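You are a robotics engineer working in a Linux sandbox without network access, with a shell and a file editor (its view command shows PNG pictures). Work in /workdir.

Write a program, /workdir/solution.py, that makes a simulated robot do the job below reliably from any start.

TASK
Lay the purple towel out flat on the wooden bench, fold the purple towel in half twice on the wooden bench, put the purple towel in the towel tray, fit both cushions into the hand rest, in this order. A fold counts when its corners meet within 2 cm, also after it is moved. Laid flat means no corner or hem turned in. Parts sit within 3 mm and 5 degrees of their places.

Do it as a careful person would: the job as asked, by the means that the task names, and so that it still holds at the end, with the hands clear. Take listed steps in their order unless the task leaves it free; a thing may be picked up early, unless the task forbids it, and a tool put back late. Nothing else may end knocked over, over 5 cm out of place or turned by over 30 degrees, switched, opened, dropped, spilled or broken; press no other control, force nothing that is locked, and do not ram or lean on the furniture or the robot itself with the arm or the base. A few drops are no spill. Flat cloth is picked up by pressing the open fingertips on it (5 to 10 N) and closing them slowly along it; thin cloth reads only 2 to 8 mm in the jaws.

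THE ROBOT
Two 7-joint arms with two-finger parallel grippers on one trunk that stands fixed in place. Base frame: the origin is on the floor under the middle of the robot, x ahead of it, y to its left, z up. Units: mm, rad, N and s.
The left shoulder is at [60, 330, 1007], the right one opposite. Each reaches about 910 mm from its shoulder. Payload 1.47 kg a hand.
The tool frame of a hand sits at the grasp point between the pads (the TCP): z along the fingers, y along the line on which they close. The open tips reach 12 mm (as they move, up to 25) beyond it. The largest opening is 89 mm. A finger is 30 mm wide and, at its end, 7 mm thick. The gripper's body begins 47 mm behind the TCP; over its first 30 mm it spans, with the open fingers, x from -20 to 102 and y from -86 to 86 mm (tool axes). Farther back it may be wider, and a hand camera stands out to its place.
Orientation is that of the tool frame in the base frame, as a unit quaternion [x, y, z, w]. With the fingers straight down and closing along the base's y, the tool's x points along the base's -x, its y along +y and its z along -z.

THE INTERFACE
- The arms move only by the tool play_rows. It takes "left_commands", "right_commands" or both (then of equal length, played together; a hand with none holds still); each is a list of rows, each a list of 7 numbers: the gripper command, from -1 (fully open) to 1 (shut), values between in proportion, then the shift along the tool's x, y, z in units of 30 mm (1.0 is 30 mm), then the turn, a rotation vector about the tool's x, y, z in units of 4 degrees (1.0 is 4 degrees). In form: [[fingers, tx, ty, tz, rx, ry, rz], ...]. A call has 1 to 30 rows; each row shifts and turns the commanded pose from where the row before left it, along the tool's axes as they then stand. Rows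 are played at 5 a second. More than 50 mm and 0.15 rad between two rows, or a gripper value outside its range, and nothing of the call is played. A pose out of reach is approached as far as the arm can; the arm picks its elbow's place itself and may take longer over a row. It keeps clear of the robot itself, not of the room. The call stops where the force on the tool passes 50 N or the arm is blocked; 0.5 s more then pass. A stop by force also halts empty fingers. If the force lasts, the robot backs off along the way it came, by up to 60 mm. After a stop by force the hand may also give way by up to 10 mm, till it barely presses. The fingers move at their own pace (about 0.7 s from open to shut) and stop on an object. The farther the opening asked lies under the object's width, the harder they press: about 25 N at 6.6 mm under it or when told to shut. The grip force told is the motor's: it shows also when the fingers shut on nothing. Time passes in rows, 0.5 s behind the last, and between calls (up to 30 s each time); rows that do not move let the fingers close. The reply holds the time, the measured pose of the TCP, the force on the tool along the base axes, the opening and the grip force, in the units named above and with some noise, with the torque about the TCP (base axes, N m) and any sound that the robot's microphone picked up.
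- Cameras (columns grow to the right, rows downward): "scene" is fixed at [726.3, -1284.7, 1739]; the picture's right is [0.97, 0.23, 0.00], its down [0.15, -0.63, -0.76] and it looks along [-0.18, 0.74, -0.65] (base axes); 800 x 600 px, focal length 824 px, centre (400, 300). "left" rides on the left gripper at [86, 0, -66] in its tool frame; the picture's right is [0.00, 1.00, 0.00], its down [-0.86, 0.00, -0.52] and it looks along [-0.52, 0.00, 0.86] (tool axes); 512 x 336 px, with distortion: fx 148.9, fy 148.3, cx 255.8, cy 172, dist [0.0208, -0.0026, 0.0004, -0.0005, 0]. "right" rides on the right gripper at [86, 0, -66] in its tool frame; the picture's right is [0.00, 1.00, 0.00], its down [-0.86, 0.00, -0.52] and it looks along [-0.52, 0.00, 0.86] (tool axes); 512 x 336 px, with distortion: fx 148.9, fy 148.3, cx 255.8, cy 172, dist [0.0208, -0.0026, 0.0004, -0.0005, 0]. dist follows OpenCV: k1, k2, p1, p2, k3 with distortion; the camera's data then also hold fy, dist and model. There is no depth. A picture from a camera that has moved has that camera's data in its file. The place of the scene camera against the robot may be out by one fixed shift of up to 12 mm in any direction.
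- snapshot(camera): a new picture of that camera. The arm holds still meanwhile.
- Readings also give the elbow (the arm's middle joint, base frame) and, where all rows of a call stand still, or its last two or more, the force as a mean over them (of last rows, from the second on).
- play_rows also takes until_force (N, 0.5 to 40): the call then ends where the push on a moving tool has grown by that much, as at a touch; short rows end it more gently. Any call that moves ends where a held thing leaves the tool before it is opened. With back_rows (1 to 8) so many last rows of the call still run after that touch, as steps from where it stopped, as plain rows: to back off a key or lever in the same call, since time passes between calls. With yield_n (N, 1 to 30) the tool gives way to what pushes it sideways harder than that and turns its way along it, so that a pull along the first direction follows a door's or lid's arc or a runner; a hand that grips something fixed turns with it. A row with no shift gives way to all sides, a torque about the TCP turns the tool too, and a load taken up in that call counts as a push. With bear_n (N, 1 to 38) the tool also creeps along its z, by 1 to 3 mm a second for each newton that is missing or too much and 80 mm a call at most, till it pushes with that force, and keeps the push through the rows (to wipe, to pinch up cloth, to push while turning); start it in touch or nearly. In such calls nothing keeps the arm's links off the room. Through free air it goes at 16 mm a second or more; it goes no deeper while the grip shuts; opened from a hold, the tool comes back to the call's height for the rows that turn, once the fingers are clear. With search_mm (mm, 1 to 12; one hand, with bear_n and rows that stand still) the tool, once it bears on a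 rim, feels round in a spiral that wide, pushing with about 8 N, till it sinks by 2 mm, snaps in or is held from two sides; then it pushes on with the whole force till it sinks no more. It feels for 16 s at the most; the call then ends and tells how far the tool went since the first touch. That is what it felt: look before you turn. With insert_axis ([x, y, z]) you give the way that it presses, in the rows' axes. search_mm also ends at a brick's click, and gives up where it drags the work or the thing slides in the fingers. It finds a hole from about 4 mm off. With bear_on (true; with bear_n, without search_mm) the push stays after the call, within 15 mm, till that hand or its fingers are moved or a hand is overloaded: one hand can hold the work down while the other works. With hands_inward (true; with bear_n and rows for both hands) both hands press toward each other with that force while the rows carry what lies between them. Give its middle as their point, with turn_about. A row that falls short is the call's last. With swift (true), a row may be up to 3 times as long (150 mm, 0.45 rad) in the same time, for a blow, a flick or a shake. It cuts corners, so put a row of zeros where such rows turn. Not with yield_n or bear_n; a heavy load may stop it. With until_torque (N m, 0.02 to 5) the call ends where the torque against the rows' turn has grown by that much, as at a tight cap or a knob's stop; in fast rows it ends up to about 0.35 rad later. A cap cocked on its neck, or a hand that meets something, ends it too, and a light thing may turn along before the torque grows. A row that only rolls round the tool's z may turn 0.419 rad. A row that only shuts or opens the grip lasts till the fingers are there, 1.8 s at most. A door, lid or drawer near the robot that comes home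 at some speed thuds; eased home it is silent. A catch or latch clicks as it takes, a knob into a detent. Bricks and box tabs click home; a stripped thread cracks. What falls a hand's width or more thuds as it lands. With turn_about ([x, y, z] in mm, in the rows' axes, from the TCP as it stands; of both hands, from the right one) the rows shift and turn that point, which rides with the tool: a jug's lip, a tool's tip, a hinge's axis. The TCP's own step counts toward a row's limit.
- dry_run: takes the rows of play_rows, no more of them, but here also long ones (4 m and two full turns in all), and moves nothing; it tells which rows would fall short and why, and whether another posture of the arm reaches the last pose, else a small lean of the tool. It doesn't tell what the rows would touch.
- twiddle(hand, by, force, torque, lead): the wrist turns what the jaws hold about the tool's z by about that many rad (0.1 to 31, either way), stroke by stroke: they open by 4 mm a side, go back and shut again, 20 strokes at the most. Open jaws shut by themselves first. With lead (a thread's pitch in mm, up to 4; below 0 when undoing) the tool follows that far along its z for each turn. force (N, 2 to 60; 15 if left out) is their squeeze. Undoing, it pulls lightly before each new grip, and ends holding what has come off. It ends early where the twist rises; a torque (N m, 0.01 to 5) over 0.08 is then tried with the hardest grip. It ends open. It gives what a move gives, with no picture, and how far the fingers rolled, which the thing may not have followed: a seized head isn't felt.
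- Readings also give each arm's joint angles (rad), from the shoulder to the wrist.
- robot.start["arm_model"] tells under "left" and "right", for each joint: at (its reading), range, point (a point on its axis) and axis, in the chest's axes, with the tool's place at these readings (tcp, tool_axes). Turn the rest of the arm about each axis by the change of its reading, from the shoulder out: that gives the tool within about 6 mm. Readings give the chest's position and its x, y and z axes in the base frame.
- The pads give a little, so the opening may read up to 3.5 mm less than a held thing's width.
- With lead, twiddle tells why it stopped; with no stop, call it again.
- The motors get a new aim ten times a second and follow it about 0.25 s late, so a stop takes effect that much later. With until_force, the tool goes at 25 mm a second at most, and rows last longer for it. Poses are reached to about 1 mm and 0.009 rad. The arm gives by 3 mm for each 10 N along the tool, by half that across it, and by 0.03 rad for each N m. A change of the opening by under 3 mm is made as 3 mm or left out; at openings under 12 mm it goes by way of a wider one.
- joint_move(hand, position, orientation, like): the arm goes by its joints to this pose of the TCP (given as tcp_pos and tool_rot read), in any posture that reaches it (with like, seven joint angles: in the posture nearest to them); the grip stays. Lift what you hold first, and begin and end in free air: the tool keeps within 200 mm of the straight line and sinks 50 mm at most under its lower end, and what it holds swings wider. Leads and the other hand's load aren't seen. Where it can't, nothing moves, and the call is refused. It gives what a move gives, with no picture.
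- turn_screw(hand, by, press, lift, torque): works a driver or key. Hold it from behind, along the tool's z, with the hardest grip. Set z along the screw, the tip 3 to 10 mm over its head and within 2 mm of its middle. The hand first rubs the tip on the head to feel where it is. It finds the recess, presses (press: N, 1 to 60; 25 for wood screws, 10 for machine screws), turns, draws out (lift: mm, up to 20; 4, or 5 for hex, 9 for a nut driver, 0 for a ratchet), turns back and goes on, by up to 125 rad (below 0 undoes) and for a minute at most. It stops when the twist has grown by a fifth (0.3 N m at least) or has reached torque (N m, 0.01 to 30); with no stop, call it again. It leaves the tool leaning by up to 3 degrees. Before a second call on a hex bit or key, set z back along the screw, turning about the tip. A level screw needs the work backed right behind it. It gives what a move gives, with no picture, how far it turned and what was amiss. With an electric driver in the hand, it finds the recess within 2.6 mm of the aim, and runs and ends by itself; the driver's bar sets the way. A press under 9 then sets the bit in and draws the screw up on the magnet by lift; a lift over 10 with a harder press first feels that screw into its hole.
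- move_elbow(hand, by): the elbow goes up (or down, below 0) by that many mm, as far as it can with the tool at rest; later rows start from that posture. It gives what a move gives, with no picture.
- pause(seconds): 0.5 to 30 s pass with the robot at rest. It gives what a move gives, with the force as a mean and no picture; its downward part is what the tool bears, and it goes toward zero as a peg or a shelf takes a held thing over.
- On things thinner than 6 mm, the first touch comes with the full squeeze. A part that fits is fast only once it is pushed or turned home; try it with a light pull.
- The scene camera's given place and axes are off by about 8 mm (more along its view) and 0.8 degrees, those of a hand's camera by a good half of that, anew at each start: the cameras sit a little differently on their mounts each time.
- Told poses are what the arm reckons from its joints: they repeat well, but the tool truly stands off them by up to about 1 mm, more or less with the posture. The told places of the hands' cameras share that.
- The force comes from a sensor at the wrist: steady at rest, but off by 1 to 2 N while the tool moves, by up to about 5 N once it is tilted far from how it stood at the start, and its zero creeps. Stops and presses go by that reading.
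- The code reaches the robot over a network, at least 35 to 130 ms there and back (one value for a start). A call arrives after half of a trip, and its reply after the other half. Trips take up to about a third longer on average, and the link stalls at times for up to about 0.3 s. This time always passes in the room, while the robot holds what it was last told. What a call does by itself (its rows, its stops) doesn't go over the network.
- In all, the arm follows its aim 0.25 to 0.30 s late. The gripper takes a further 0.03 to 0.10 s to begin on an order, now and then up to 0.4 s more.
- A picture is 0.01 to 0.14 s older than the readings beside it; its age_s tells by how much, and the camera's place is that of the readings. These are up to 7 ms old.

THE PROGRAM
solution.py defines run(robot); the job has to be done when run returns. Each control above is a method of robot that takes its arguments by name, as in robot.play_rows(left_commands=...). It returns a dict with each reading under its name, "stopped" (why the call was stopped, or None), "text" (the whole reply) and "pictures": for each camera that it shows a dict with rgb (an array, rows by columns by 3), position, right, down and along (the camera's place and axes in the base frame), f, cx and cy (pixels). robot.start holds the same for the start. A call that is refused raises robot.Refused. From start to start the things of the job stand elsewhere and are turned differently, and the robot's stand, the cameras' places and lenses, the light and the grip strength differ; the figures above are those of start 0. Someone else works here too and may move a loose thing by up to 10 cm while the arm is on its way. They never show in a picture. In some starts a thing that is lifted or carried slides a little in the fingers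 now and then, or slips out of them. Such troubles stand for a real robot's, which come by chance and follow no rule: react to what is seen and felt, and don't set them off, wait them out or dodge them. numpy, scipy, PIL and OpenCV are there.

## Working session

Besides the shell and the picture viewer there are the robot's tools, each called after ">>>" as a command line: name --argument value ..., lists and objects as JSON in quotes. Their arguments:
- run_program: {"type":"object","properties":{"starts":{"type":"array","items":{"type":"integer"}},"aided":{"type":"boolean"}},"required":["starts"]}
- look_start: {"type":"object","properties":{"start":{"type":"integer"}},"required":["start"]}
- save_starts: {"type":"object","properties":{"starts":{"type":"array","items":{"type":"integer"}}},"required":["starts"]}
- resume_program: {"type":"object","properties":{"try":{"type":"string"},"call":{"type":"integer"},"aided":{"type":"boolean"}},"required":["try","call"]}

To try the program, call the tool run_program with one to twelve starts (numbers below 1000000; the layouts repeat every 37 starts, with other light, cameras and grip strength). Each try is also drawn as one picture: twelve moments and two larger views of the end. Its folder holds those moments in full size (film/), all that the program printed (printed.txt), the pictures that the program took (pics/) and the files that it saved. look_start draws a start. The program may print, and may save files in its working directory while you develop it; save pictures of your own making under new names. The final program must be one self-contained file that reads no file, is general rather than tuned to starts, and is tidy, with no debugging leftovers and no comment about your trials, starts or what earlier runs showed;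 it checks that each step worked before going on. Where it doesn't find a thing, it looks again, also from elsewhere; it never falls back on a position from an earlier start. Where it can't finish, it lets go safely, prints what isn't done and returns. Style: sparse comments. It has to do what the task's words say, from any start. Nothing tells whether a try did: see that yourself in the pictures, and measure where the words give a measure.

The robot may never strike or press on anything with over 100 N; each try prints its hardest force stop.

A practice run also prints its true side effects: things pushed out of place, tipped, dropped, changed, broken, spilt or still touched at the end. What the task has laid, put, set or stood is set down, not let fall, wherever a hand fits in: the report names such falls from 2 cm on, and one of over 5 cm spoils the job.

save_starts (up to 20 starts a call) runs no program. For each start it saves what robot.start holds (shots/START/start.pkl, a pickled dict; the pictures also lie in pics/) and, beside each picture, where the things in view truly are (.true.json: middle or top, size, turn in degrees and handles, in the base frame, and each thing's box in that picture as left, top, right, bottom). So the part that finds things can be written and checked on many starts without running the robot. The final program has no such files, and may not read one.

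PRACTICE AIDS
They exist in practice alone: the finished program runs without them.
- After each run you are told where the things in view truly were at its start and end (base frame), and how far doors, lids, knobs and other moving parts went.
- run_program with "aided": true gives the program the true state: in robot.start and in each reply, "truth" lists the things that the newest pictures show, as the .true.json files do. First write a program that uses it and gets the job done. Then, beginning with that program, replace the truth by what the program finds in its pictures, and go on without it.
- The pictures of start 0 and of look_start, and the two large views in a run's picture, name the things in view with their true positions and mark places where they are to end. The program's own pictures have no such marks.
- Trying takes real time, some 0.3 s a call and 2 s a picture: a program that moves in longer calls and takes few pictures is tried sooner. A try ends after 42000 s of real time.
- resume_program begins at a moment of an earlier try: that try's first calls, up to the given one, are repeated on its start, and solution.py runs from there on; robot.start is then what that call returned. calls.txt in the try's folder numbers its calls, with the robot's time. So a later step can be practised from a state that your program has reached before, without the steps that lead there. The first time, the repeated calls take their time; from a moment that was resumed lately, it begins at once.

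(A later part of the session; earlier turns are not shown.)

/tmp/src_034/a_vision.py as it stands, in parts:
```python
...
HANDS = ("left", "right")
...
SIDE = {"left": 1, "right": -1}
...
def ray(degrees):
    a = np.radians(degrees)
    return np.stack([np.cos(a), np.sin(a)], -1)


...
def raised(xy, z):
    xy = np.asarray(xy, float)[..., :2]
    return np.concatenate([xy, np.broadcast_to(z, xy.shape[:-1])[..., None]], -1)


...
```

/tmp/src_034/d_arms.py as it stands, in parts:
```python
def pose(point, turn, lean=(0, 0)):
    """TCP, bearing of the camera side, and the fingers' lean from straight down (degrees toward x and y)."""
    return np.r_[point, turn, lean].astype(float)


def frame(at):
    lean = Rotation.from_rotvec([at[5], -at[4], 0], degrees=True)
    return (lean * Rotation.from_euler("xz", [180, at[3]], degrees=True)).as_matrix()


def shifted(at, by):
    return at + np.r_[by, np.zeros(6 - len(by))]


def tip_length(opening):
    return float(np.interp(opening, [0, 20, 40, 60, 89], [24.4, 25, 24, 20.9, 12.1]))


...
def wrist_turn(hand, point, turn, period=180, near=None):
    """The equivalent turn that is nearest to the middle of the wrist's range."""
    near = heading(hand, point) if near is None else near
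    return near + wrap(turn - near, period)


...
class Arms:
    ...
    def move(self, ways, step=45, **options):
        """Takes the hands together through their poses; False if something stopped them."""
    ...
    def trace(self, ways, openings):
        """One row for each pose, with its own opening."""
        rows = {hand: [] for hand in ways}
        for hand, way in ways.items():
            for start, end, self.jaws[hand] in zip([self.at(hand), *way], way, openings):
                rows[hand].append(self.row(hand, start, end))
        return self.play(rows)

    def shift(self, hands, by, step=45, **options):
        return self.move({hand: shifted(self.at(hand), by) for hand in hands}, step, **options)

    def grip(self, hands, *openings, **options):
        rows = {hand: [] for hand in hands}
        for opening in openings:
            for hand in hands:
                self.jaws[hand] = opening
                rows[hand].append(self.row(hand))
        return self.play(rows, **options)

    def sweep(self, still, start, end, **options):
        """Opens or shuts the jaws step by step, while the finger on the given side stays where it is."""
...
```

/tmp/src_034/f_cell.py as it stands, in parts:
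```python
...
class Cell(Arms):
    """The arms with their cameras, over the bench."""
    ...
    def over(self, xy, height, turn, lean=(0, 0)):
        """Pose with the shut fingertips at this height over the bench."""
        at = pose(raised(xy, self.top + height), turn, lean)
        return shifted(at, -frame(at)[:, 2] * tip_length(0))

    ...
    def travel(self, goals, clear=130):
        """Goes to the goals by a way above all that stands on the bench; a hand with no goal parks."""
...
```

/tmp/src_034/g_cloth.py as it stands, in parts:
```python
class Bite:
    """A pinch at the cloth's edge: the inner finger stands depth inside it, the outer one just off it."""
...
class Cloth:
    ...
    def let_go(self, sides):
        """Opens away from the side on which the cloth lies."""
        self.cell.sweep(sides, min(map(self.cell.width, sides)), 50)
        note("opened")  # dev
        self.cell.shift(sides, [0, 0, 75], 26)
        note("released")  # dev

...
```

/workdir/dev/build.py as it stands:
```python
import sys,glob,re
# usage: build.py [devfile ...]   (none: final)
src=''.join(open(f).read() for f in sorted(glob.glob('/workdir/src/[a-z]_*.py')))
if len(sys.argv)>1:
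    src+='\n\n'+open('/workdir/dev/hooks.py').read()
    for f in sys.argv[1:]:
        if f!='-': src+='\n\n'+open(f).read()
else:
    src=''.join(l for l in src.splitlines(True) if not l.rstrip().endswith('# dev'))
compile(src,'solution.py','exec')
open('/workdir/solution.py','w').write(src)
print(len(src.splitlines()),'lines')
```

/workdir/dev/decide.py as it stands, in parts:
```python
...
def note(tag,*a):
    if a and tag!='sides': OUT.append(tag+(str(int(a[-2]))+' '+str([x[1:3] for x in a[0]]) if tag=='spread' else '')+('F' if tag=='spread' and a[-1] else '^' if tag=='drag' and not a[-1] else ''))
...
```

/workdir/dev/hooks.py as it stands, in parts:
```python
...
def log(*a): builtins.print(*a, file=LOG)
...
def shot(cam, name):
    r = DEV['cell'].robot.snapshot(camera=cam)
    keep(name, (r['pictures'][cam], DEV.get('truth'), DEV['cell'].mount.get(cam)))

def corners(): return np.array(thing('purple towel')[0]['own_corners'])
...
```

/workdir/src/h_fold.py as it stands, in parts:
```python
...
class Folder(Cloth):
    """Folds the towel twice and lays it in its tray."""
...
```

```bash
cd /workdir && cut -c1-230 runs/036_start43/log.txt | sed -n '1,200p' | grep -vE '^\s+T \[\[' | sed -n '28,110p'; sed -n '1,3p;95,100p' runs/036_start43/calls.txt
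```

```text
[32] lifted t=67.3 wall=605 l [ 362.9  109.2 1048.2  122.6  -23.3    0.4] sw2 F[-0.1  0.3 -0.7] w4.3 g23 r [ 363.1  -78.6 1047.9   65.7  -23.6   -0.5] sw0 F[-0.1  0.3 -0.6] w4.7 g23
   TXT[33] ['touch']
[33] taut t=68.5 wall=628 l [ 363.7  111.  1050.9  123.8  -23.6    0.2] sw2 F[ 0.2 -1.8 -0.3] w4.3 g23 r [ 364.   -82.4 1049.7   65.9  -23.3   -0.1] sw0 F[-0.3  2.3 -0.2] w4.7 g23
[34] laid t=73.2 wall=713 l [674.8 200.5 774.9 135.1  -0.2   0.2] sw13 F[ 0.1 -0.3 -0.1] w4.3 g22 r [672.7   8.6 775.9  73.1   2.5   1.3] sw4 F[-0.2  0.3  0.4] w4.7 g23
[35] opened t=75.0 wall=730 l [691.  217.  775.1 135.2   0.1  -0. ] sw13 F[-0.1 -0.3 -0.3] w50.0 g0 r [694.5   2.3 776.3  73.1   2.3   1.3] sw4 F[0.  0.1 0.2] w50.4 g0
[36] released t=77.0 wall=737 l [690.8 216.8 849.  135.2   0.1  -0. ] sw11 F[-0.2 -0.1 -0.2] w50.0 g0 r [694.8   2.1 851.5  73.1   2.3   1.3] sw4 F[0.  0.2 0. ] w50.4 g0
* raise left 13 -0.25
   TXT[38] elbow [ 291.9  345.1 1193.1] [691.1 216.7 870.2] [-10.   42.3  29.3  77.6 -21.3  65.4 156.9]
* raise left 4 0.8
* raise right 4 -0.28
[42] look v03 area 0.84 [([439, -181], 0.91), ([700, 223], 0.45), ([422, 210], 0.95)]
* sides [393.7 295.1 256.6 280.5] 19.0 0.85
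* spread [(array([453.6, 181.1]), -133, 88, True, 45), (array([ 464.4, -146.6]), 145, -100, True, 45)] 400.0 True
* raise left 2 0.34
* raise right 0 0.4
[47] press t=96.6 wall=795 l [ 435.5  197.7  764.4 -132.9    0.7    0.1] sw4 F[-0.2 -0.7  4.9] w56.9 g1 r [ 450.  -166.6  764.3  145.6    0.4    0.2] sw2 F[-0.8  1.3  5.6] w56.9 g1
[48] shut t=103.0 wall=873 l [ 455.2  181.6  767.8 -132.9    0.4    0. ] sw5 F[0.2 1.8 7.2] w3.6 g8 r [ 465.2 -146.6  767.8  145.2    0.3   -0.2] sw3 F[ 0.2 -2.   7.8] w4.7 g23
[49] lifted t=106.4 wall=918 l [ 363.2  200.2 1049.6  -62.4  -23.3    0.1] sw4 F[ 0.1  0.2 -1.1] w3.2 g7 r [ 364.6 -131.7 1049.4   65.7  -23.5   -0. ] sw1 F[ 0.1  0.3 -0.4] w4.3 g23
   TXT[50] ['touch']
[50] taut t=108.1 wall=935 l [ 365.   215.2 1052.7  -62.5  -23.4   -0.1] sw4 F[ 0.3 -2.7 -0.5] w3.6 g7 r [ 364.8 -145.2 1053.2   64.9  -23.5    0.1] sw1 F[ 0.3  2.8 -0.3] w4.3 g23
[51] laid t=112.5 wall=989 l [676.4 211.7 777.3 -45.    0.2   0.2] sw10 F[ 0.  -1.2  0. ] w3.2 g7 r [ 676.3 -143.6  775.8   45.     0.    -0.4] sw4 F[-0.5  1.5  0.7] w4.3 g23
[52] opened t=114.3 wall=1004 l [692.6 229.  776.3 -45.2   0.    0.1] sw10 F[ 0.  -0.1 -0.4] w49.7 g0 r [ 692.4 -160.3  776.2   45.     0.    -0.4] sw4 F[0.1 0.  0.2] w50.4 g0
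[53] released t=115.7 wall=1008 l [692.3 229.1 851.8 -45.2   0.    0.1] sw9 F[-0.1 -0.2  0.2] w49.7 g0 r [ 692.2 -159.9  852.    45.     0.    -0.4] sw4 F[-0.5  0.8  0.3] w50.4 g0
* raise right 3 -0.16
[57] look v04 area 1.00 [([422, -175], 0.75), ([704, -168], 0.84), ([701, 227], 0.96), ([429, 223], 0.86)]
* sides [401.5 281.8 397.6 274.3] 5.1 1.02
* raise left 0 -0.47
[61] press t=129.4 wall=1055 l [692.9 208.9 766.5  90.6   0.2   0. ] sw18 F[-1.   0.6  6.4] w47.5 g2 r [ 693.7 -152.5  766.8  -88.8   -0.1    0.2] sw6 F[-1.2  0.2  5.7] w47.9 g1
[64] shut t=131.9 wall=1087 l [672.8 208.4 768.3  90.6   0.3  -0.2] sw17 F[-0.9 -0.3  7.8] w5.0 g16 r [ 672.5 -152.6  768.8  -88.9    0.3    0.2] sw5 F[-1.1 -0.5  7.3] w4.7 g23
* lean 22
[67] down t=135.9 wall=1140 l [461.1 207.9 776.6  90.1  21.4  -0.1] sw6 F[-0.3 -2.4 -0.5] w4.7 g16 r [ 455.3 -157.9  778.5  -88.4   21.4    0.7] sw2 F[ 0.2  1.6 -0.2] w4.7 g22
* mate {'left': array([434.9, 220.9]), 'right': array([ 429.9, -175. ])} [array([ 0.6, -6.8]), array([-5.4, -7.8])]
[70] down t=137.2 wall=1160 l [464.5 199.9 783.5  90.2  22.3   0.1] sw6 F[-0.7 -2.7  0.4] w4.7 g15 r [ 453.5 -166.3  783.   -89.    21.9    0.4] sw2 F[ 0.   2.9 -0.3] w4.7 g23
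* mate {'left': array([433.8, 220.9]), 'right': array([ 425.8, -174.6])} [array([-1.2, -0.1]), array([-4.,  0.])]
[73] drawn t=138.3 wall=1174 l [463.6 200.7 782.3  90.4  22.3   0.1] sw6 F[-0.6 -2.7 -0.7] w4.7 g15 r [ 447.1 -165.8  782.4  -89.    22.3    0.3] sw2 F[0.2 2.6 0.1] w4.7 g23
[74] opened t=141.1 wall=1194 l [440.9 200.4 789.1  90.7  21.8   0.4] sw4 F[-0.3 -0.4 -0.3] w54.4 g0 r [ 425.1 -167.1  787.8  -88.7   22.2    0.4] sw2 F[ 0.1 -0.1  0.1] w55.1 g0
[75] released t=142.9 wall=1199 l [433.  200.6 864.2  90.4  -0.1  -0.1] sw1 F[-0.3 -0.2 -0.6] w54.4 g0 r [ 416.4 -166.5  862.2  -88.9   -0.3   -0. ] sw0 F[-0.1  0.1  0.1] w55.1 g0
* check left 2 [0. 0.]
* check right 2 [0.  1.5]
* raise right 0 -0.17
* raise right 10 -0.64
[84] look v05 area 0.51 [([420, -180], 0.78), ([559, -181], 0.83), ([574, 226], 0.31), ([433, 221], 0.87)]
* sides [405.3 139.  407.4 142. ] 3.8 1.04
[87] press t=157.6 wall=1247 l [462.8 203.1 765.1  -1.9   0.1  -2.5] sw2 F[-1.9 -1.6  7.1] w57.6 g3
[89] shut t=160.4 wall=1281 l [465.3 179.5 771.7  -1.7   0.4  -2.3] sw2 F[ 0.3  2.6 10.1] w10.1 g21
* lean 14
[91] down t=164.6 wall=1339 l [ 448.3 -146.6  779.2   -1.8    0.3   13.9] sw12 F[-1.4 -0.3  5.1] w8.3 g16
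* stripe 99 63.72727699781258
* mate {'left': array([ 426.9, -172. ])} [array([0.1, 4.3])]
[93] drawn t=165.7 wall=1356 l [ 452.  -139.2  782.6   -2.     0.5   14. ] sw12 F[-0.3 -1.5  2.6] w7.9 g16
[94] opened t=168.1 wall=1380 l [ 451.6 -167.4  778.8   -1.6   -0.    14.3] sw13 F[-0.2 -0.4 -0.6] w74.5 g0
[95] released t=169.7 wall=1384 l [ 451.1 -175.2  854.7   -1.8    0.3   -0. ] sw14 F[-0.2 -0.2 -0.5] w74.5 g0
* check left 4 [18.   0.5]
* raise left 1 -0.26
[105] look v06 area 0.25 [([413, -172], 0.52), ([551, -182], 0.14), ([564, 12], 0.28), ([420, 25], 0.34)]
* sides [201.2 137.1 197.5 141.9] 5.5 0.98
V None None
* raise right 6 0.42
[109] down t=190.8 wall=1452 r [ 522.7 -120.1  759.5   86.2   -8.     0.3] sw2 F[-0.4 -0.5  3.1] w88.9 g0
[111] shut t=197.8 wall=1558 r [ 497.1 -117.9  770.8   86.6  -26.1    1.8] sw0 F[-0.9  0.1  5.7] w18.0 g22
[112] turned t=199.6 wall=1587 r [ 472.5 -117.5  860.3   86.2  -28.     1.6] sw0 F[ 0.   0.1 -0.6] w16.6 g18
[113] gate t=203.7 wall=1659 r [ 469.8 -402.2  863.8   -2.1    1.    28. ] sw3 F[ 0.2  0.  -0.3] w15.8 g17
[114] over t=206.6 wall=1710 r [ 468.  -477.5  785.1   -2.2    1.1   28.1] sw11 F[ 0.1 -0.1  1.4] w15.8 g17
[115] in t=207.6 wall=1731 r [ 466.2 -489.1  777.7   -2.2    1.4   33.5] sw12 F[0.3 0.9 2.2] w16.6 g18
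[116] opened t=210.1 wall=1768 r [ 466.9 -508.6  769.7   -2.2   -0.    11.3] sw12 F[-0.3  0.8  0.9] w76.3 g1
[117] released t=211.5 wall=1782 r [ 466.5 -508.5  839.4   -2.2    0.1   11.2] sw6 F[ 0.   0.4 -0.2] w76.3 g0
* raise right 5 -0.52
[123] look v07 area 0.22 [([416, -545], 0.19), ([594, -529], 0.1), ([599, -388], 0.74), ([416, -407], 0.91)]
* inside [-40.1 -22.7] [-4.1 -8.3]
* check right 4 [16.5  1.5]
* pockets [ 847.8 -408.4] 37.2 0.72 []
* grip 0 45 (180, 0) 49
* raise right 26 -0.88
* seen [ 692.4 -368.7] 100.5 0.81 [0.7 2.6]
[137] closed t=241.5 wall=1877 r [ 690.  -353.   779.2  -79.5    8.6  -44.3] sw8 F[-0.1  0.8  2.5] w45.7 g20
       Q rest [846.0, -408.0, 769.0] 37.0 t0 c[693.0, -369.0, 757.0] -80.0 t0 rel[-98.7 123.2] c[693.0, -515.0, 756.0] -84.0 t0 rel[-186.6    6.6]
[139] above t=249.1 wall=1908 r [ 869.4 -391.8  853.    36.9   36.1   27.1] sw69 F[-0.1  0.  -0.1] w45.7 g20
       Q rest [846.0, -408.0, 769.0] 37.0 t0 c[884.0, -381.0, 824.0] 37.0 t1 rel[46.6 -1.3] c[693.0, -515.0, 756.0] -84.0 t0 rel[-186.6    6.6]
* swivel right 69.54864665396093 [ 869.4 -391.8  853.    36.9   36.1   27.1]
   TXT[141] ['touch']
* touch 7.5
[141] touch t=253.1 wall=1923 r [ 870.  -391.6  836.2   37.3   36.1   27.5] sw21 F[-0.3  0.  -0.1] w45.7 g20
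       Q rest [846.0, -408.0, 769.0] 37.0 t0 c[885.0, -380.0, 807.0] 37.0 t1 rel[48.  -1.1] c[693.0, -515.0, 756.0] -84.0 t0 rel[-186.6    6.6]
1 1.7 s joint_move
2 7.8 s play_rows
3 9.0 s joint_move
95 169.7 s play_rows
96 171.0 s play_rows
97 171.1 s snapshot
98 172.1 s play_rows
99 175.5 s play_rows
100 176.7 s joint_move
```

```bash
cd /workdir && cat > dev/e23.py <<'E'
def peel(cell, bites, h, lean, end=0):
    openings = np.linspace(next(iter(bites.values())).opening, 6, 10)
    ways = {}
    for hand, b in bites.items():
        ways[hand] = []
        for o in openings:
            at = pose(raised(b.spot + b.still * (2 - o / 2), cell.top + h + o / 2 * np.sin(np.radians(lean))), b.turn, b.still * -lean)
            ways[hand].append(shifted(at, -frame(at)[:, 2] * tip_length(o)))
        cell.jaws[hand] = openings[0]
    cell.travel({hand: shifted(w[0], [0, 0, 25]) for hand, w in ways.items()})
    cell.move({hand: w[0] for hand, w in ways.items()}, 8); note('down')
    cell.trace(ways, openings); cell.grip(bites, 0); note('shut')
def run(robot):
    cell = Cell(robot); cell.top = 739.8
    k = Folder(cell)
    try:
        for V in VAR:
            shot('scene', 'tmp'); C = corners().astype(float); log('V', V)
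            bites = {}
            for hand, side in SIDE.items():
                pair = C[np.argsort(-side * C[:, 1])[:2]]; c = pair[pair[:, 2].argmax()]
                b = bites[hand] = Bite(c[:2] + V.get('inset', 0) * ray(V['way'] * side + 90 * side), -ray(V['way'] * side), V['depth'])
                b.turn = wrist_turn(hand, b.spot, b.turn, near=side * 60)
            if 'h' in V: peel(cell, bites, V['h'], V['lean'])
            else:
                for b in bites.values(): b.start = b.start + b.still * 22; b.spot = b.spot + b.still * 22
                for hand in HANDS: cell.jaws[hand] = b.opening
                cell.travel({hand: cell.over(b.start, 16, b.turn) for hand, b in bites.items()})
                cell.grip(bites, *[b.opening] * 5, bear_n=V['f']); note('down')
                cell.sweep({hand: b.still for hand, b in bites.items()}, b.opening, 0, bear_n=V['f']); note('shut')
            cell.shift(HANDS, [0, 0, 55], 20); note('up')
            cell.shift(HANDS, [0, 0, -50], 20)
            k.let_go({hand: b.still for hand, b in bites.items()})
    except Exception:
        log(traceback.format_exc())
VAR = [dict(way=135, depth=45, h=9, lean=0), dict(way=135, depth=45, h=7, lean=0), dict(way=135, depth=45, f=2), dict(way=135, depth=45, h=5, lean=-5), dict(way=135, depth=45, f=4)]
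E
python3 dev/build.py dev/e23.py
```

```text
1532 lines
```

>>> resume_program --try "036_start43" --call 84 --aided true

```text
start 43: the program crashed; ended at 153 s after 0 calls; force stops 0; side effects: none; picture: runs/038_start43/film.png
truly, at the start (base frame, mm): purple towel middle [505.0, 283.0, 761.0], its own corners [[424.0, 347.0, 743.0], [492.0, 228.0, 743.0], [610.0, 223.0, 743.0], [519.0, 432.0, 743.0]], 29% lying open; wooden bench top [730.0, -95.0, 740.0], turned 90.0 degrees; mani tray top [505.0, -473.0, 744.0], turned -92.0 degrees; hand rest middle [846.0, -408.0, 769.0], turned 37.0 degrees; cushion middle [692.0, -368.0, 756.0], turned -80.0 degrees; cushion middle [693.0, -515.0, 756.0], turned -84.0 degrees; towel tray middle [505.0, -473.0, 751.0], turned -92.0 degrees
truly, at the end (base frame, mm): purple towel middle [491.0, 21.0, 746.0], its own corners [[434.0, 215.0, 753.0], [422.0, -178.0, 749.0], [421.0, -172.0, 744.0], [441.0, 221.0, 748.0]], 52% lying open; wooden bench top [730.0, -95.0, 740.0], turned 90.0 degrees; mani tray top [505.0, -473.0, 744.0], turned -92.0 degrees; hand rest middle [846.0, -408.0, 769.0], turned 37.0 degrees; cushion middle [692.0, -368.0, 756.0], turned -80.0 degrees; cushion middle [693.0, -515.0, 756.0], turned -84.0 degrees; towel tray middle [505.0, -473.0, 751.0], turned -92.0 degrees
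Traceback (most recent call last):
  File "solution.py", line 1510, in run
    cell = Cell(robot); cell.top = 739.8
  File "solution.py", line 1463, in _cell_init
    first = pickle.load(open('/workdir/shots/%d/start.pkl' % START, 'rb'))
                        ~~~~^^^^^^^^^^^^^^^^^^^^^^^^^^^^^^^^^^^^^^^^^^^^^
FileNotFoundError: [Errno 2] No such file or directory: '/workdir/shots/43/start.pkl'
```

```bash
cd /workdir; cut -c1-230 runs/038*/log.txt | grep -vE 'raise|TXT|opened'
```

```text
(no output)
```

>>> save_starts --starts '[43]'

```text
shots/43: start.pkl, pics/000_scene.true.json, pics/000_right.true.json, pics/000_left.true.json
```

>>> resume_program --try "036_start43" --call 84 --aided true

```text
start 43: the program ran to its end; ended at 246 s after 60 calls; force stops 0; side effects: none; picture: runs/040_start43/film.png
truly, at the start (base frame, mm): purple towel middle [505.0, 283.0, 761.0], its own corners [[424.0, 347.0, 743.0], [492.0, 228.0, 743.0], [610.0, 223.0, 743.0], [519.0, 432.0, 743.0]], 29% lying open; wooden bench top [730.0, -95.0, 740.0], turned 90.0 degrees; mani tray top [505.0, -473.0, 744.0], turned -92.0 degrees; hand rest middle [846.0, -408.0, 769.0], turned 37.0 degrees; cushion middle [692.0, -368.0, 756.0], turned -80.0 degrees; cushion middle [693.0, -515.0, 756.0], turned -84.0 degrees; towel tray middle [505.0, -473.0, 751.0], turned -92.0 degrees
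truly, at the end (base frame, mm): purple towel middle [483.0, 10.0, 747.0], its own corners [[465.0, 170.0, 748.0], [420.0, -173.0, 743.0], [450.0, -143.0, 743.0], [446.0, 211.0, 743.0]], 49% lying open; wooden bench top [730.0, -95.0, 740.0], turned 90.0 degrees; mani tray top [505.0, -473.0, 744.0], turned -92.0 degrees; hand rest middle [846.0, -408.0, 769.0], turned 37.0 degrees; cushion middle [692.0, -368.0, 756.0], turned -80.0 degrees; cushion middle [693.0, -515.0, 756.0], turned -84.0 degrees; towel tray middle [505.0, -473.0, 751.0], turned -92.0 degrees
```

```bash
cd /workdir; cut -c1-230 runs/039*/log.txt | grep -vE 'raise|TXT|opened'
```

```text
cut: 'runs/039*/log.txt': No such file or directory
```

```bash
cd /workdir && cut -c1-230 runs/040*/log.txt | grep -vE 'raise|TXT'
```

```text
mount {'left': array([ 4.3,  0.9, -3.5,  0.2,  0.2, -0.7]), 'right': array([ 0.3, -2.5, -1.4, -0.1,  0. , -0.1])}
V {'way': 135, 'depth': 45, 'h': 9, 'lean': 0}
[6] down t=160.9 wall=35 l [446.7 203.4 770.6  45.2  -0.    0.1] sw2 F[-0.3 -0.4  0.8] w55.4 g0 r [ 434.1 -165.8  770.9  -45.4    0.    -0.3] sw3 F[0. 0. 1.] w56.2 g0
       T [[434, 215, 755], [423, -178, 749], [421, -172, 744], [442, 221, 749]] open 0.52 top 759
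[8] shut t=169.3 wall=193 l [463.9 185.1 773.5  45.3   0.4  -0.3] sw3 F[-0.1 -0.6  0.1] w4.0 g23 r [ 451.  -148.6  773.2  -44.8    0.    -0. ] sw4 F[-0.4 -0.5  1.5] w6.8 g3
       T [[463, 185, 755], [449, -149, 750], [419, -173, 745], [469, 192, 748]] open 0.50 top 768
[9] up t=170.5 wall=213 l [464.3 185.1 827.9  45.3  -0.   -0.3] sw1 F[ 0.2 -0.5 -0.7] w3.6 g23 r [ 451.7 -148.2  828.5  -44.8    0.     0.1] sw1 F[ 0.3  0.2 -0.2] w6.8 g3
       T [[463, 185, 810], [450, -149, 806], [416, -172, 744], [469, 192, 802]] open 0.44 top 822
[11] opened t=173.2 wall=259 l [447.9 201.4 778.2  45.3  -0.   -0.3] sw2 F[ 0.2 -0.3 -0.6] w50.0 g0 r [ 434.9 -164.9  777.7  -44.8    0.    -0. ] sw3 F[0.  0.1 0.1] w50.0 g0
       T [[445, 206, 753], [419, -180, 756], [413, -176, 744], [444, 213, 750]] open 0.51 top 765
[12] released t=174.4 wall=272 l [448.1 200.9 852.8  45.3   0.1  -0.2] sw0 F[-0.4 -0.1 -0.8] w50.0 g0 r [ 434.9 -164.7  853.4  -44.7    0.     0.1] sw0 F[0.5 0.3 0.5] w50.0 g0
       T [[423, 203, 745], [417, -184, 745], [413, -176, 743], [444, 214, 751]] open 0.51 top 761
V {'way': 135, 'depth': 45, 'h': 7, 'lean': 0}
[19] down t=181.3 wall=307 l [456.3 201.3 769.4  45.4  -0.   -0.3] sw3 F[-0.4  0.1  1.4] w56.2 g0 r [ 429.1 -172.   769.1  -44.7    0.2    0.2] sw3 F[ 0.  -0.3  2.6] w56.5 g1
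       T [[423, 202, 746], [418, -183, 745], [413, -175, 743], [444, 213, 751]] open 0.51 top 761
[21] shut t=190.1 wall=474 l [474.4 183.8 772.3  44.6   0.2   0.1] sw3 F[ 0.2 -0.4  2. ] w7.2 g5 r [ 445.9 -154.7  771.8  -45.    -0.3   -0.1] sw3 F[-1.  -0.8  4.2] w6.5 g3
       T [[454, 168, 750], [445, -156, 747], [414, -174, 745], [472, 184, 753]] open 0.49 top 768
[22] up t=192.1 wall=504 l [474.3 185.  825.3  44.7   0.1   0.1] sw1 F[-0.2 -0.7 -0.8] w7.2 g4 r [ 446.3 -154.3  824.6  -45.    -0.3   -0. ] sw1 F[ 0.2  0.5 -0.2] w6.8 g3
       T [[455, 169, 804], [446, -156, 800], [413, -174, 745], [472, 185, 806]] open 0.45 top 821
[24] opened t=195.1 wall=541 l [459.8 200.4 775.3  44.7  -0.    0.1] sw2 F[-0.2 -0.1 -0.6] w50.0 g0 r [ 431.5 -169.   775.6  -45.    -0.2   -0.2] sw2 F[ 0.4  0.3 -0.1] w50.0 g0
       T [[426, 205, 743], [418, -183, 745], [413, -174, 743], [442, 215, 743]] open 0.50 top 761
[25] released t=196.3 wall=546 l [459.2 200.5 850.8  44.7  -0.    0.1] sw0 F[-0.4 -0.2 -0.9] w50.0 g0 r [ 430.9 -169.4  849.4  -45.    -0.2   -0.2] sw0 F[-0.4 -0.1  0.3] w50.0 g0
       T [[426, 205, 743], [418, -183, 745], [413, -174, 743], [442, 215, 743]] open 0.50 top 761
V {'way': 135, 'depth': 45, 'f': 2}
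[32] down t=202.7 wall=577 l [469.1 187.2 775.2  45.2   0.1   0. ] sw3 F[-0.1 -0.1 -0.4] w56.2 g0 r [ 445.7 -154.8  775.4  -45.     0.3    0. ] sw3 F[-0.1  0.3  0.3] w56.2 g0
       T [[426, 204, 743], [416, -183, 746], [413, -175, 743], [442, 215, 743]] open 0.50 top 761
[33] shut t=205.3 wall=621 l [488.1 168.7 772.8  45.2   0.1   0. ] sw4 F[-0.2 -0.4  2.1] w6.8 g13 r [ 463.8 -136.6  774.3  -45.1    0.3    0. ] sw4 F[-0.1  0.   2. ] w7.2 g15
       T [[465, 184, 752], [451, -147, 748], [441, -149, 743], [469, 186, 743]] open 0.44 top 770
[34] up t=206.5 wall=647 l [488.1 169.  827.4  45.2   0.2   0.1] sw2 F[-0.3 -0.5 -0.7] w6.8 g13 r [ 464.2 -136.7  829.5  -45.1    0.3    0. ] sw2 F[-0.1  0.1 -0.2] w6.8 g15
       T [[464, 184, 789], [454, -145, 792], [421, -166, 743], [470, 181, 771]] open 0.42 top 815
[36] opened t=209.5 wall=700 l [472.4 183.9 776.6  45.2   0.1   0. ] sw3 F[-0.2 -0.2 -0.5] w50.4 g0 r [ 448.3 -152.5  778.6  -45.     0.3    0. ] sw3 F[ 0.1  0.  -0.1] w50.4 g0
       T [[431, 204, 748], [432, -164, 751], [416, -171, 743], [440, 213, 743]] open 0.50 top 763
[37] released t=210.7 wall=711 l [471.8 184.1 851.2  45.2   0.1   0. ] sw0 F[-0.3 -0.3 -0.7] w50.4 g0 r [ 448.9 -152.2  853.3  -45.     0.3    0.1] sw0 F[-0.1  0.1  0. ] w50.4 g0
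       T [[431, 204, 748], [432, -164, 751], [416, -171, 743], [440, 213, 743]] open 0.51 top 763
V {'way': 135, 'depth': 45, 'h': 5, 'lean': -5}
[44] down t=218.7 wall=770 l [442.  192.8 765.7  44.9   3.9  -3.6] sw3 F[-0.8  0.   3. ] w56.9 g0 r [ 444.2 -153.2  766.7  -44.9    3.4    3.5] sw3 F[-0.3  0.3  7.5] w55.1 g2
       T [[429, 205, 750], [429, -169, 749], [418, -169, 741], [440, 213, 747]] open 0.51 top 761
[46] shut t=226.9 wall=963 l [461.6 175.3 770.7  45.1   3.9  -3.6] sw4 F[ 0.3 -0.9  5.4] w4.7 g23 r [ 460.3 -136.2  770.   -45.2    4.     3.7] sw3 F[-1.5 -1.3  8.6] w8.6 g8
       T [[460, 173, 752], [460, -137, 749], [451, -136, 742], [471, 184, 755]] open 0.46 top 771
[47] up t=228.2 wall=995 l [459.2 176.4 822.2  45.2   3.3  -3.5] sw1 F[-0.2 -0.4 -0.7] w4.7 g23 r [ 458.8 -136.8  820.9  -45.2    3.7    3.5] sw1 F[-0.2  0.2 -0.2] w8.3 g8
       T [[458, 174, 804], [459, -138, 800], [451, -135, 791], [468, 185, 807]] open 0.43 top 822
[49] opened t=230.9 wall=1053 l [443.9 192.3 770.2  45.1   3.5  -3.5] sw3 F[ 0.1 -0.1 -0.3] w49.7 g0 r [ 442.6 -152.5  769.1  -45.2    3.7    3.7] sw2 F[-0.1  0.   1. ] w49.7 g1
       T [[433, 198, 748], [428, -166, 750], [423, -166, 742], [438, 214, 743]] open 0.50 top 766
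[50] released t=232.1 wall=1069 l [443.5 192.  845.1  45.1   3.3  -3.5] sw1 F[-0.2 -0.1 -1. ] w49.7 g0 r [ 443.  -152.7  844.   -45.2    3.8    3.7] sw0 F[0.3 0.1 0.1] w49.7 g0
       T [[429, 203, 747], [416, -180, 746], [416, -169, 743], [438, 215, 743]] open 0.51 top 761
V {'way': 135, 'depth': 45, 'f': 4}
[55] down t=237.9 wall=1104 l [456.7 175.8 770.5  44.8  -0.    0.1] sw6 F[-0.1  0.4  0.1] w55.4 g0 r [ 442.7 -153.   772.2  -44.7    0.     0.1] sw3 F[0.  0.1 0.3] w55.4 g0
       T [[428, 203, 745], [416, -180, 746], [416, -170, 742], [438, 215, 743]] open 0.51 top 761
[56] shut t=240.3 wall=1149 l [475.9 157.  772.2  44.7   0.3   0.1] sw7 F[-0.8  0.1  3.8] w6.5 g14 r [ 462.2 -132.8  771.6  -44.9    0.3    0.4] sw4 F[0.2 0.6 3.5] w8.6 g23
       T [[472, 159, 745], [453, -141, 742], [457, -130, 742], [464, 175, 743]] open 0.43 top 773
[57] up t=241.5 wall=1174 l [474.7 157.7 824.2  44.7   0.2   0.2] sw4 F[-0.5  0.1 -1.1] w5.0 g23 r [ 461.8 -133.8  824.1  -45.    -0.1    0.1] sw2 F[-0.5  0.3 -0.1] w8.6 g23
       T [[471, 158, 797], [453, -141, 791], [456, -131, 794], [449, 208, 743]] open 0.42 top 824
[59] opened t=244.5 wall=1227 l [459.2 173.1 774.3  44.7   0.1   0. ] sw6 F[-0.1  0.1 -0.6] w49.7 g0 r [ 445.6 -149.9  774.   -45.    -0.1    0.1] sw3 F[0.  0.  0.1] w50.0 g0
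       T [[465, 170, 748], [420, -173, 743], [450, -143, 743], [446, 211, 743]] open 0.49 top 766
[60] released t=245.7 wall=1236 l [459.2 172.7 850.   44.7   0.1   0. ] sw1 F[ 0.   0.1 -0.7] w49.7 g0 r [ 445.2 -149.7  849.5  -45.    -0.     0.3] sw0 F[-0.1  0.1  0.6] w50.0 g0
       T [[465, 170, 748], [420, -173, 743], [450, -143, 743], [446, 211, 743]] open 0.49 top 767
```

```bash
cd /workdir && cat dev/f1.py; for r in 029 034 035 036 037; do echo "== $r"; python3 dev/f1.py $r | cut -c1-200; done; grep -h '^place' runs/03[45]_*/log.txt | sort | uniq -c
```

```text
# fold 1 anatomy in the frame of the lower hem: upper-lower (out toward robot, toward left) at left and right; hem lengths
import sys,re,glob,ast,numpy as np
R=[]
for r in sys.argv[1:]:
  for f in sorted(glob.glob('/workdir/runs/%s_start*/log.txt'%r),key=lambda f:int(f.split('start')[1].split('/')[0])):
    L=open(f).read().split('\n'); s=f.split('start')[1].split('/')[0]
    T=lambda i: np.array(ast.literal_eval(re.search(r'T (\[\[.*\]\])',L[i]).group(1)),float)
    for i,l in enumerate(L):
        if ' drawn t=' not in l or ' r [' not in l or ' l [' not in l: continue
        j=next(k for k in range(i,len(L)) if ' released t=' in L[k]); C=T(j+1); D=T(i+1)
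        P=sorted([sorted(p,key=lambda k:C[k,2]) for p in ((0,3),(1,2))],key=lambda p:-C[p[0],1])
        e=(C[P[0][0]]-C[P[1][0]])[:2]; n=np.linalg.norm(e); e/=n; B=np.array([[-e[1],e[0]],e])
        a,b=[B@(C[p[1]]-C[p[0]])[:2] for p in P]
        F=re.findall(r'F\[([^\]]*)\]',l); fy=[float(x.split()[1]) for x in F]
        R.append([*a,*b,n,n+a[1]-b[1]])
        print(r,'%2s'%s,'L %3.0f %3.0f  R %3.0f %3.0f  lower %.0f upper %.0f'%tuple(R[-1]),'held: lower %.0f upper %.0f'%tuple(np.linalg.norm((D[P[0][k]]-D[P[1][k]])[:2]) for k in (0,1)),fy)
print(np.mean(R,0).round(1),np.std(R,0).round(1))
== 029
029  0 L   2  -6  R   7   3  lower 398 upper 389 held: lower 398 upper 374 [-2.0, 3.0]
029  3 L   6  -3  R   1  -6  lower 391 upper 394 held: lower 390 upper 386 [-1.0, 1.6]
029  3 L   2  -0  R -13  -3  lower 392 upper 395 held: lower 396 upper 389 [-2.2, 2.7]
029  6 L   5  -2  R  -2  -2  lower 395 upper 394 held: lower 394 upper 389 [-0.3, 0.6]
029 10 L   8  -7  R   1  -5  lower 393 upper 391 held: lower 394 upper 374 [-1.4, 0.8]
029 15 L   2   3  R  -4  10  lower 395 upper 388 held: lower 394 upper 365 [0.2, 0.2]
029 17 L   3  -5  R   4  -3  lower 393 upper 392 held: lower 392 upper 385 [-1.3, 1.4]
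029 26 L   2  -5  R  -5   1  lower 397 upper 390 held: lower 397 upper 372 [-0.8, 1.7]
029 27 L   5  -4  R  -1  -2  lower 395 upper 393 held: lower 394 upper 384 [-1.9, 2.5]
029 28 L   7  -7  R   1  -4  lower 397 upper 394 held: lower 393 upper 381 [-0.9, -1.1]
029 31 L   3   1  R  -0  -3  lower 391 upper 394 held: lower 391 upper 386 [-6.5, 5.8]
029 32 L   5  -6  R   1  -2  lower 396 upper 392 held: lower 396 upper 377 [-0.2, -0.1]
029 33 L   3  -3  R   2  -4  lower 394 upper 395 held: lower 393 upper 391 [-1.1, 1.1]
029 33 L  -3  -2  R   1   1  lower 397 upper 394 held: lower 398 upper 378 [0.0, 0.3]
[  3.5  -3.4  -0.6  -1.3 394.6 392.5] [2.6 2.9 4.5 4.  2.2 2.1]
== 034
034  5 L  -8  -6  R  -4   2  lower 397 upper 389 held: lower 396 upper 380 [-0.3, 0.0]
034  8 L  11 -11  R  -3  -5  lower 397 upper 391 held: lower 397 upper 364 [0.2, 0.1]
034 12 L   8  -3  R  -9  -2  lower 394 upper 394 held: lower 393 upper 394 [-3.1, 3.3]
034 13 L   1  -5  R   6   5  lower 397 upper 387 held: lower 397 upper 377 [-0.6, 0.6]
034 14 L -12  10  R -10  -7  lower 384 upper 401 held: lower 388 upper 394 [-1.7, 1.5]
034 19 L  13  -5  R  -3  -5  lower 394 upper 394 held: lower 394 upper 375 [-1.0, 0.7]
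034 21 L   3 -13  R  -2  -2  lower 397 upper 386 held: lower 396 upper 383 [-1.0, 1.4]
034 23 L  13  -9  R  -2  -3  lower 397 upper 391 held: lower 397 upper 385 [-3.3, 4.5]
034 24 L   2  -6  R  -2  -2  lower 393 upper 389 held: lower 394 upper 368 [-2.5, 2.5]
034 30 L   0  -8  R   1  -3  lower 397 upper 392 held: lower 396 upper 388 [-0.1, 0.5]
034 35 L  26 -17  R  -3 -12  lower 394 upper 389 held: lower 394 upper 391 [-3.7, 3.6]
034 36 L -14   8  R  -5  -8  lower 385 upper 401 held: lower 375 upper 396 [-0.2, 0.7]
[  3.8  -5.3  -3.1  -3.5 393.9 392. ] [11.1  7.5  4.   4.2  4.4  4.7]
== 035
035  1 L  10 -11  R  -2 -10  lower 394 upper 393 held: lower 390 upper 382 [-0.7, 0.9]
035  2 L   6 -13  R   2  -2  lower 397 upper 386 held: lower 398 upper 387 [-2.3, 2.3]
035  4 L   9  -3  R  -0  -6  lower 392 upper 395 held: lower 391 upper 390 [-2.8, 2.3]
035  7 L   3  -3  R   0   2  lower 396 upper 391 held: lower 394 upper 365 [0.1, 0.6]
035  9 L -10   8  R  -3  -6  lower 388 upper 401 held: lower 379 upper 403 [0.0, 0.9]
035 11 L  -4  -4  R   4   3  lower 394 upper 387 held: lower 394 upper 365 [-0.1, 0.8]
035 16 L   3  -4  R   0   1  lower 394 upper 389 held: lower 393 upper 390 [-3.7, 4.9]
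035 18 L   9  -5  R  -1  -4  lower 392 upper 391 held: lower 392 upper 376 [-0.1, 0.3]
035 20 L   8  -8  R  -2  -7  lower 395 upper 394 held: lower 395 upper 396 [-1.4, 1.0]
035 22 L   2 -11  R  -0  -2  lower 395 upper 386 held: lower 395 upper 382 [-1.2, 1.4]
035 25 L   7 -11  R   0  -6  lower 395 upper 390 held: lower 395 upper 366 [-0.4, 0.6]
035 29 L   9  -6  R   3  -3  lower 395 upper 391 held: lower 394 upper 370 [-0.7, -0.3]
[  4.3  -6.1   0.   -3.3 393.9 391.1] [5.7 5.3 2.  3.7 2.3 4. ]
== 036
036 37 L   7  -8  R  -2  -5  lower 396 upper 392 held: lower 392 upper 387 [-0.2, 0.7]
036 40 L   5  -7  R   3  -2  lower 397 upper 392 held: lower 397 upper 375 [0.0, 0.2]
036 43 L   7  -6  R  -1  -6  lower 394 upper 393 held: lower 393 upper 385 [-2.7, 2.6]
036 47 L   9  -9  R  -3  -6  lower 396 upper 393 held: lower 396 upper 390 [-1.7, 2.5]
036 52 L   5  -9  R  -3  -8  lower 393 upper 391 held: lower 394 upper 384 [-2.6, 2.5]
036 54 L   7  -6  R  -2  -6  lower 393 upper 393 held: lower 393 upper 377 [-1.0, 1.0]
036 54 L  -4  -9  R  -3  -4  lower 395 upper 390 held: lower 398 upper 378 [-3.7, 3.6]
036 63 L   1  -3  R   2   2  lower 397 upper 392 held: lower 398 upper 386 [-1.4, 1.3]
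036 64 L  -8   7  R  -0  -4  lower 389 upper 400 held: lower 388 upper 390 [-1.7, 1.7]
036 65 L   4  -7  R  -7  -3  lower 395 upper 390 held: lower 394 upper 388 [-4.0, 5.3]
036 68 L   2  -7  R  -1  -5  lower 396 upper 394 held: lower 396 upper 390 [-0.8, 1.1]
036 69 L  -1 -10  R   2   1  lower 396 upper 385 held: lower 396 upper 372 [-1.0, 0.7]
036 71 L   8  -6  R  -1  -6  lower 396 upper 395 held: lower 395 upper 394 [-0.8, 1.1]
[  3.2  -6.3  -1.3  -3.9 394.8 392.4] [5.  4.2 2.6 2.7 2.2 3.2]
== 037
037 37 L   7  -5  R  -5  -7  lower 393 upper 395 held: lower 394 upper 391 [-4.6, 5.2]
037 42 L  10 -10  R  -6  -8  lower 391 upper 389 held: lower 394 upper 388 [-2.7, 2.7]
037 43 L   6  -5  R  -1  -3  lower 395 upper 392 held: lower 394 upper 375 [-1.0, 1.2]
037 45 L  10 -12  R   1  -6  lower 397 upper 391 held: lower 396 upper 379 [-0.7, 1.5]
037 47 L   6  -6  R  -0  -4  lower 394 upper 392 held: lower 394 upper 370 [-2.6, 2.5]
037 52 L  12 -10  R  -3  -1  lower 398 upper 389 held: lower 398 upper 385 [-0.8, 0.6]
037 54 L   6  -7  R  -0  -5  lower 396 upper 394 held: lower 396 upper 379 [0.0, 0.0]
037 63 L  -3  -8  R  -3  -1  lower 396 upper 389 held: lower 394 upper 381 [-0.1, 0.1]
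037 64 L   7 -10  R  -1  -3  lower 396 upper 389 held: lower 396 upper 389 [-0.7, 0.7]
037 65 L  -1  -1  R   1   3  lower 395 upper 391 held: lower 396 upper 372 [-2.0, 2.8]
037 69 L   4  -4  R  -2  -1  lower 395 upper 391 held: lower 391 upper 376 [-3.3, 2.5]
037 71 L   5  -5  R  -5  -1  lower 396 upper 391 held: lower 395 upper 390 [-3.7, 4.3]
[  5.7  -7.   -2.1  -3.  395.1 391. ] [4.  3.  2.2 3.  1.7 1.9]
      1 place {'depth': 62, 'aside': 10, 'strict': 1000000000.0, 's': 4, 'k': 5}
      2 place {'depth': 62, 'aside': 10, 'strict': 1000000000.0, 's': 7, 'k': -2}
      1 place {'depth': 62, 'aside': 30, 'strict': 1000000000.0, 's': 4, 'k': 5}
      2 place {'depth': 62, 'aside': 30, 'strict': 1000000000.0, 's': 7, 'k': -2}
      1 place {'depth': 71, 'aside': 10, 'strict': 1000000000.0, 's': 4, 'k': 5}
      2 place {'depth': 71, 'aside': 10, 'strict': 1000000000.0, 's': 7, 'k': -2}
      1 place {'depth': 71, 'aside': 30, 'strict': 1000000000.0, 's': 4, 'k': 5}
      2 place {'depth': 71, 'aside': 30, 'strict': 1000000000.0, 's': 7, 'k': -2}
     12 place {'strict': 1000000000.0}
```

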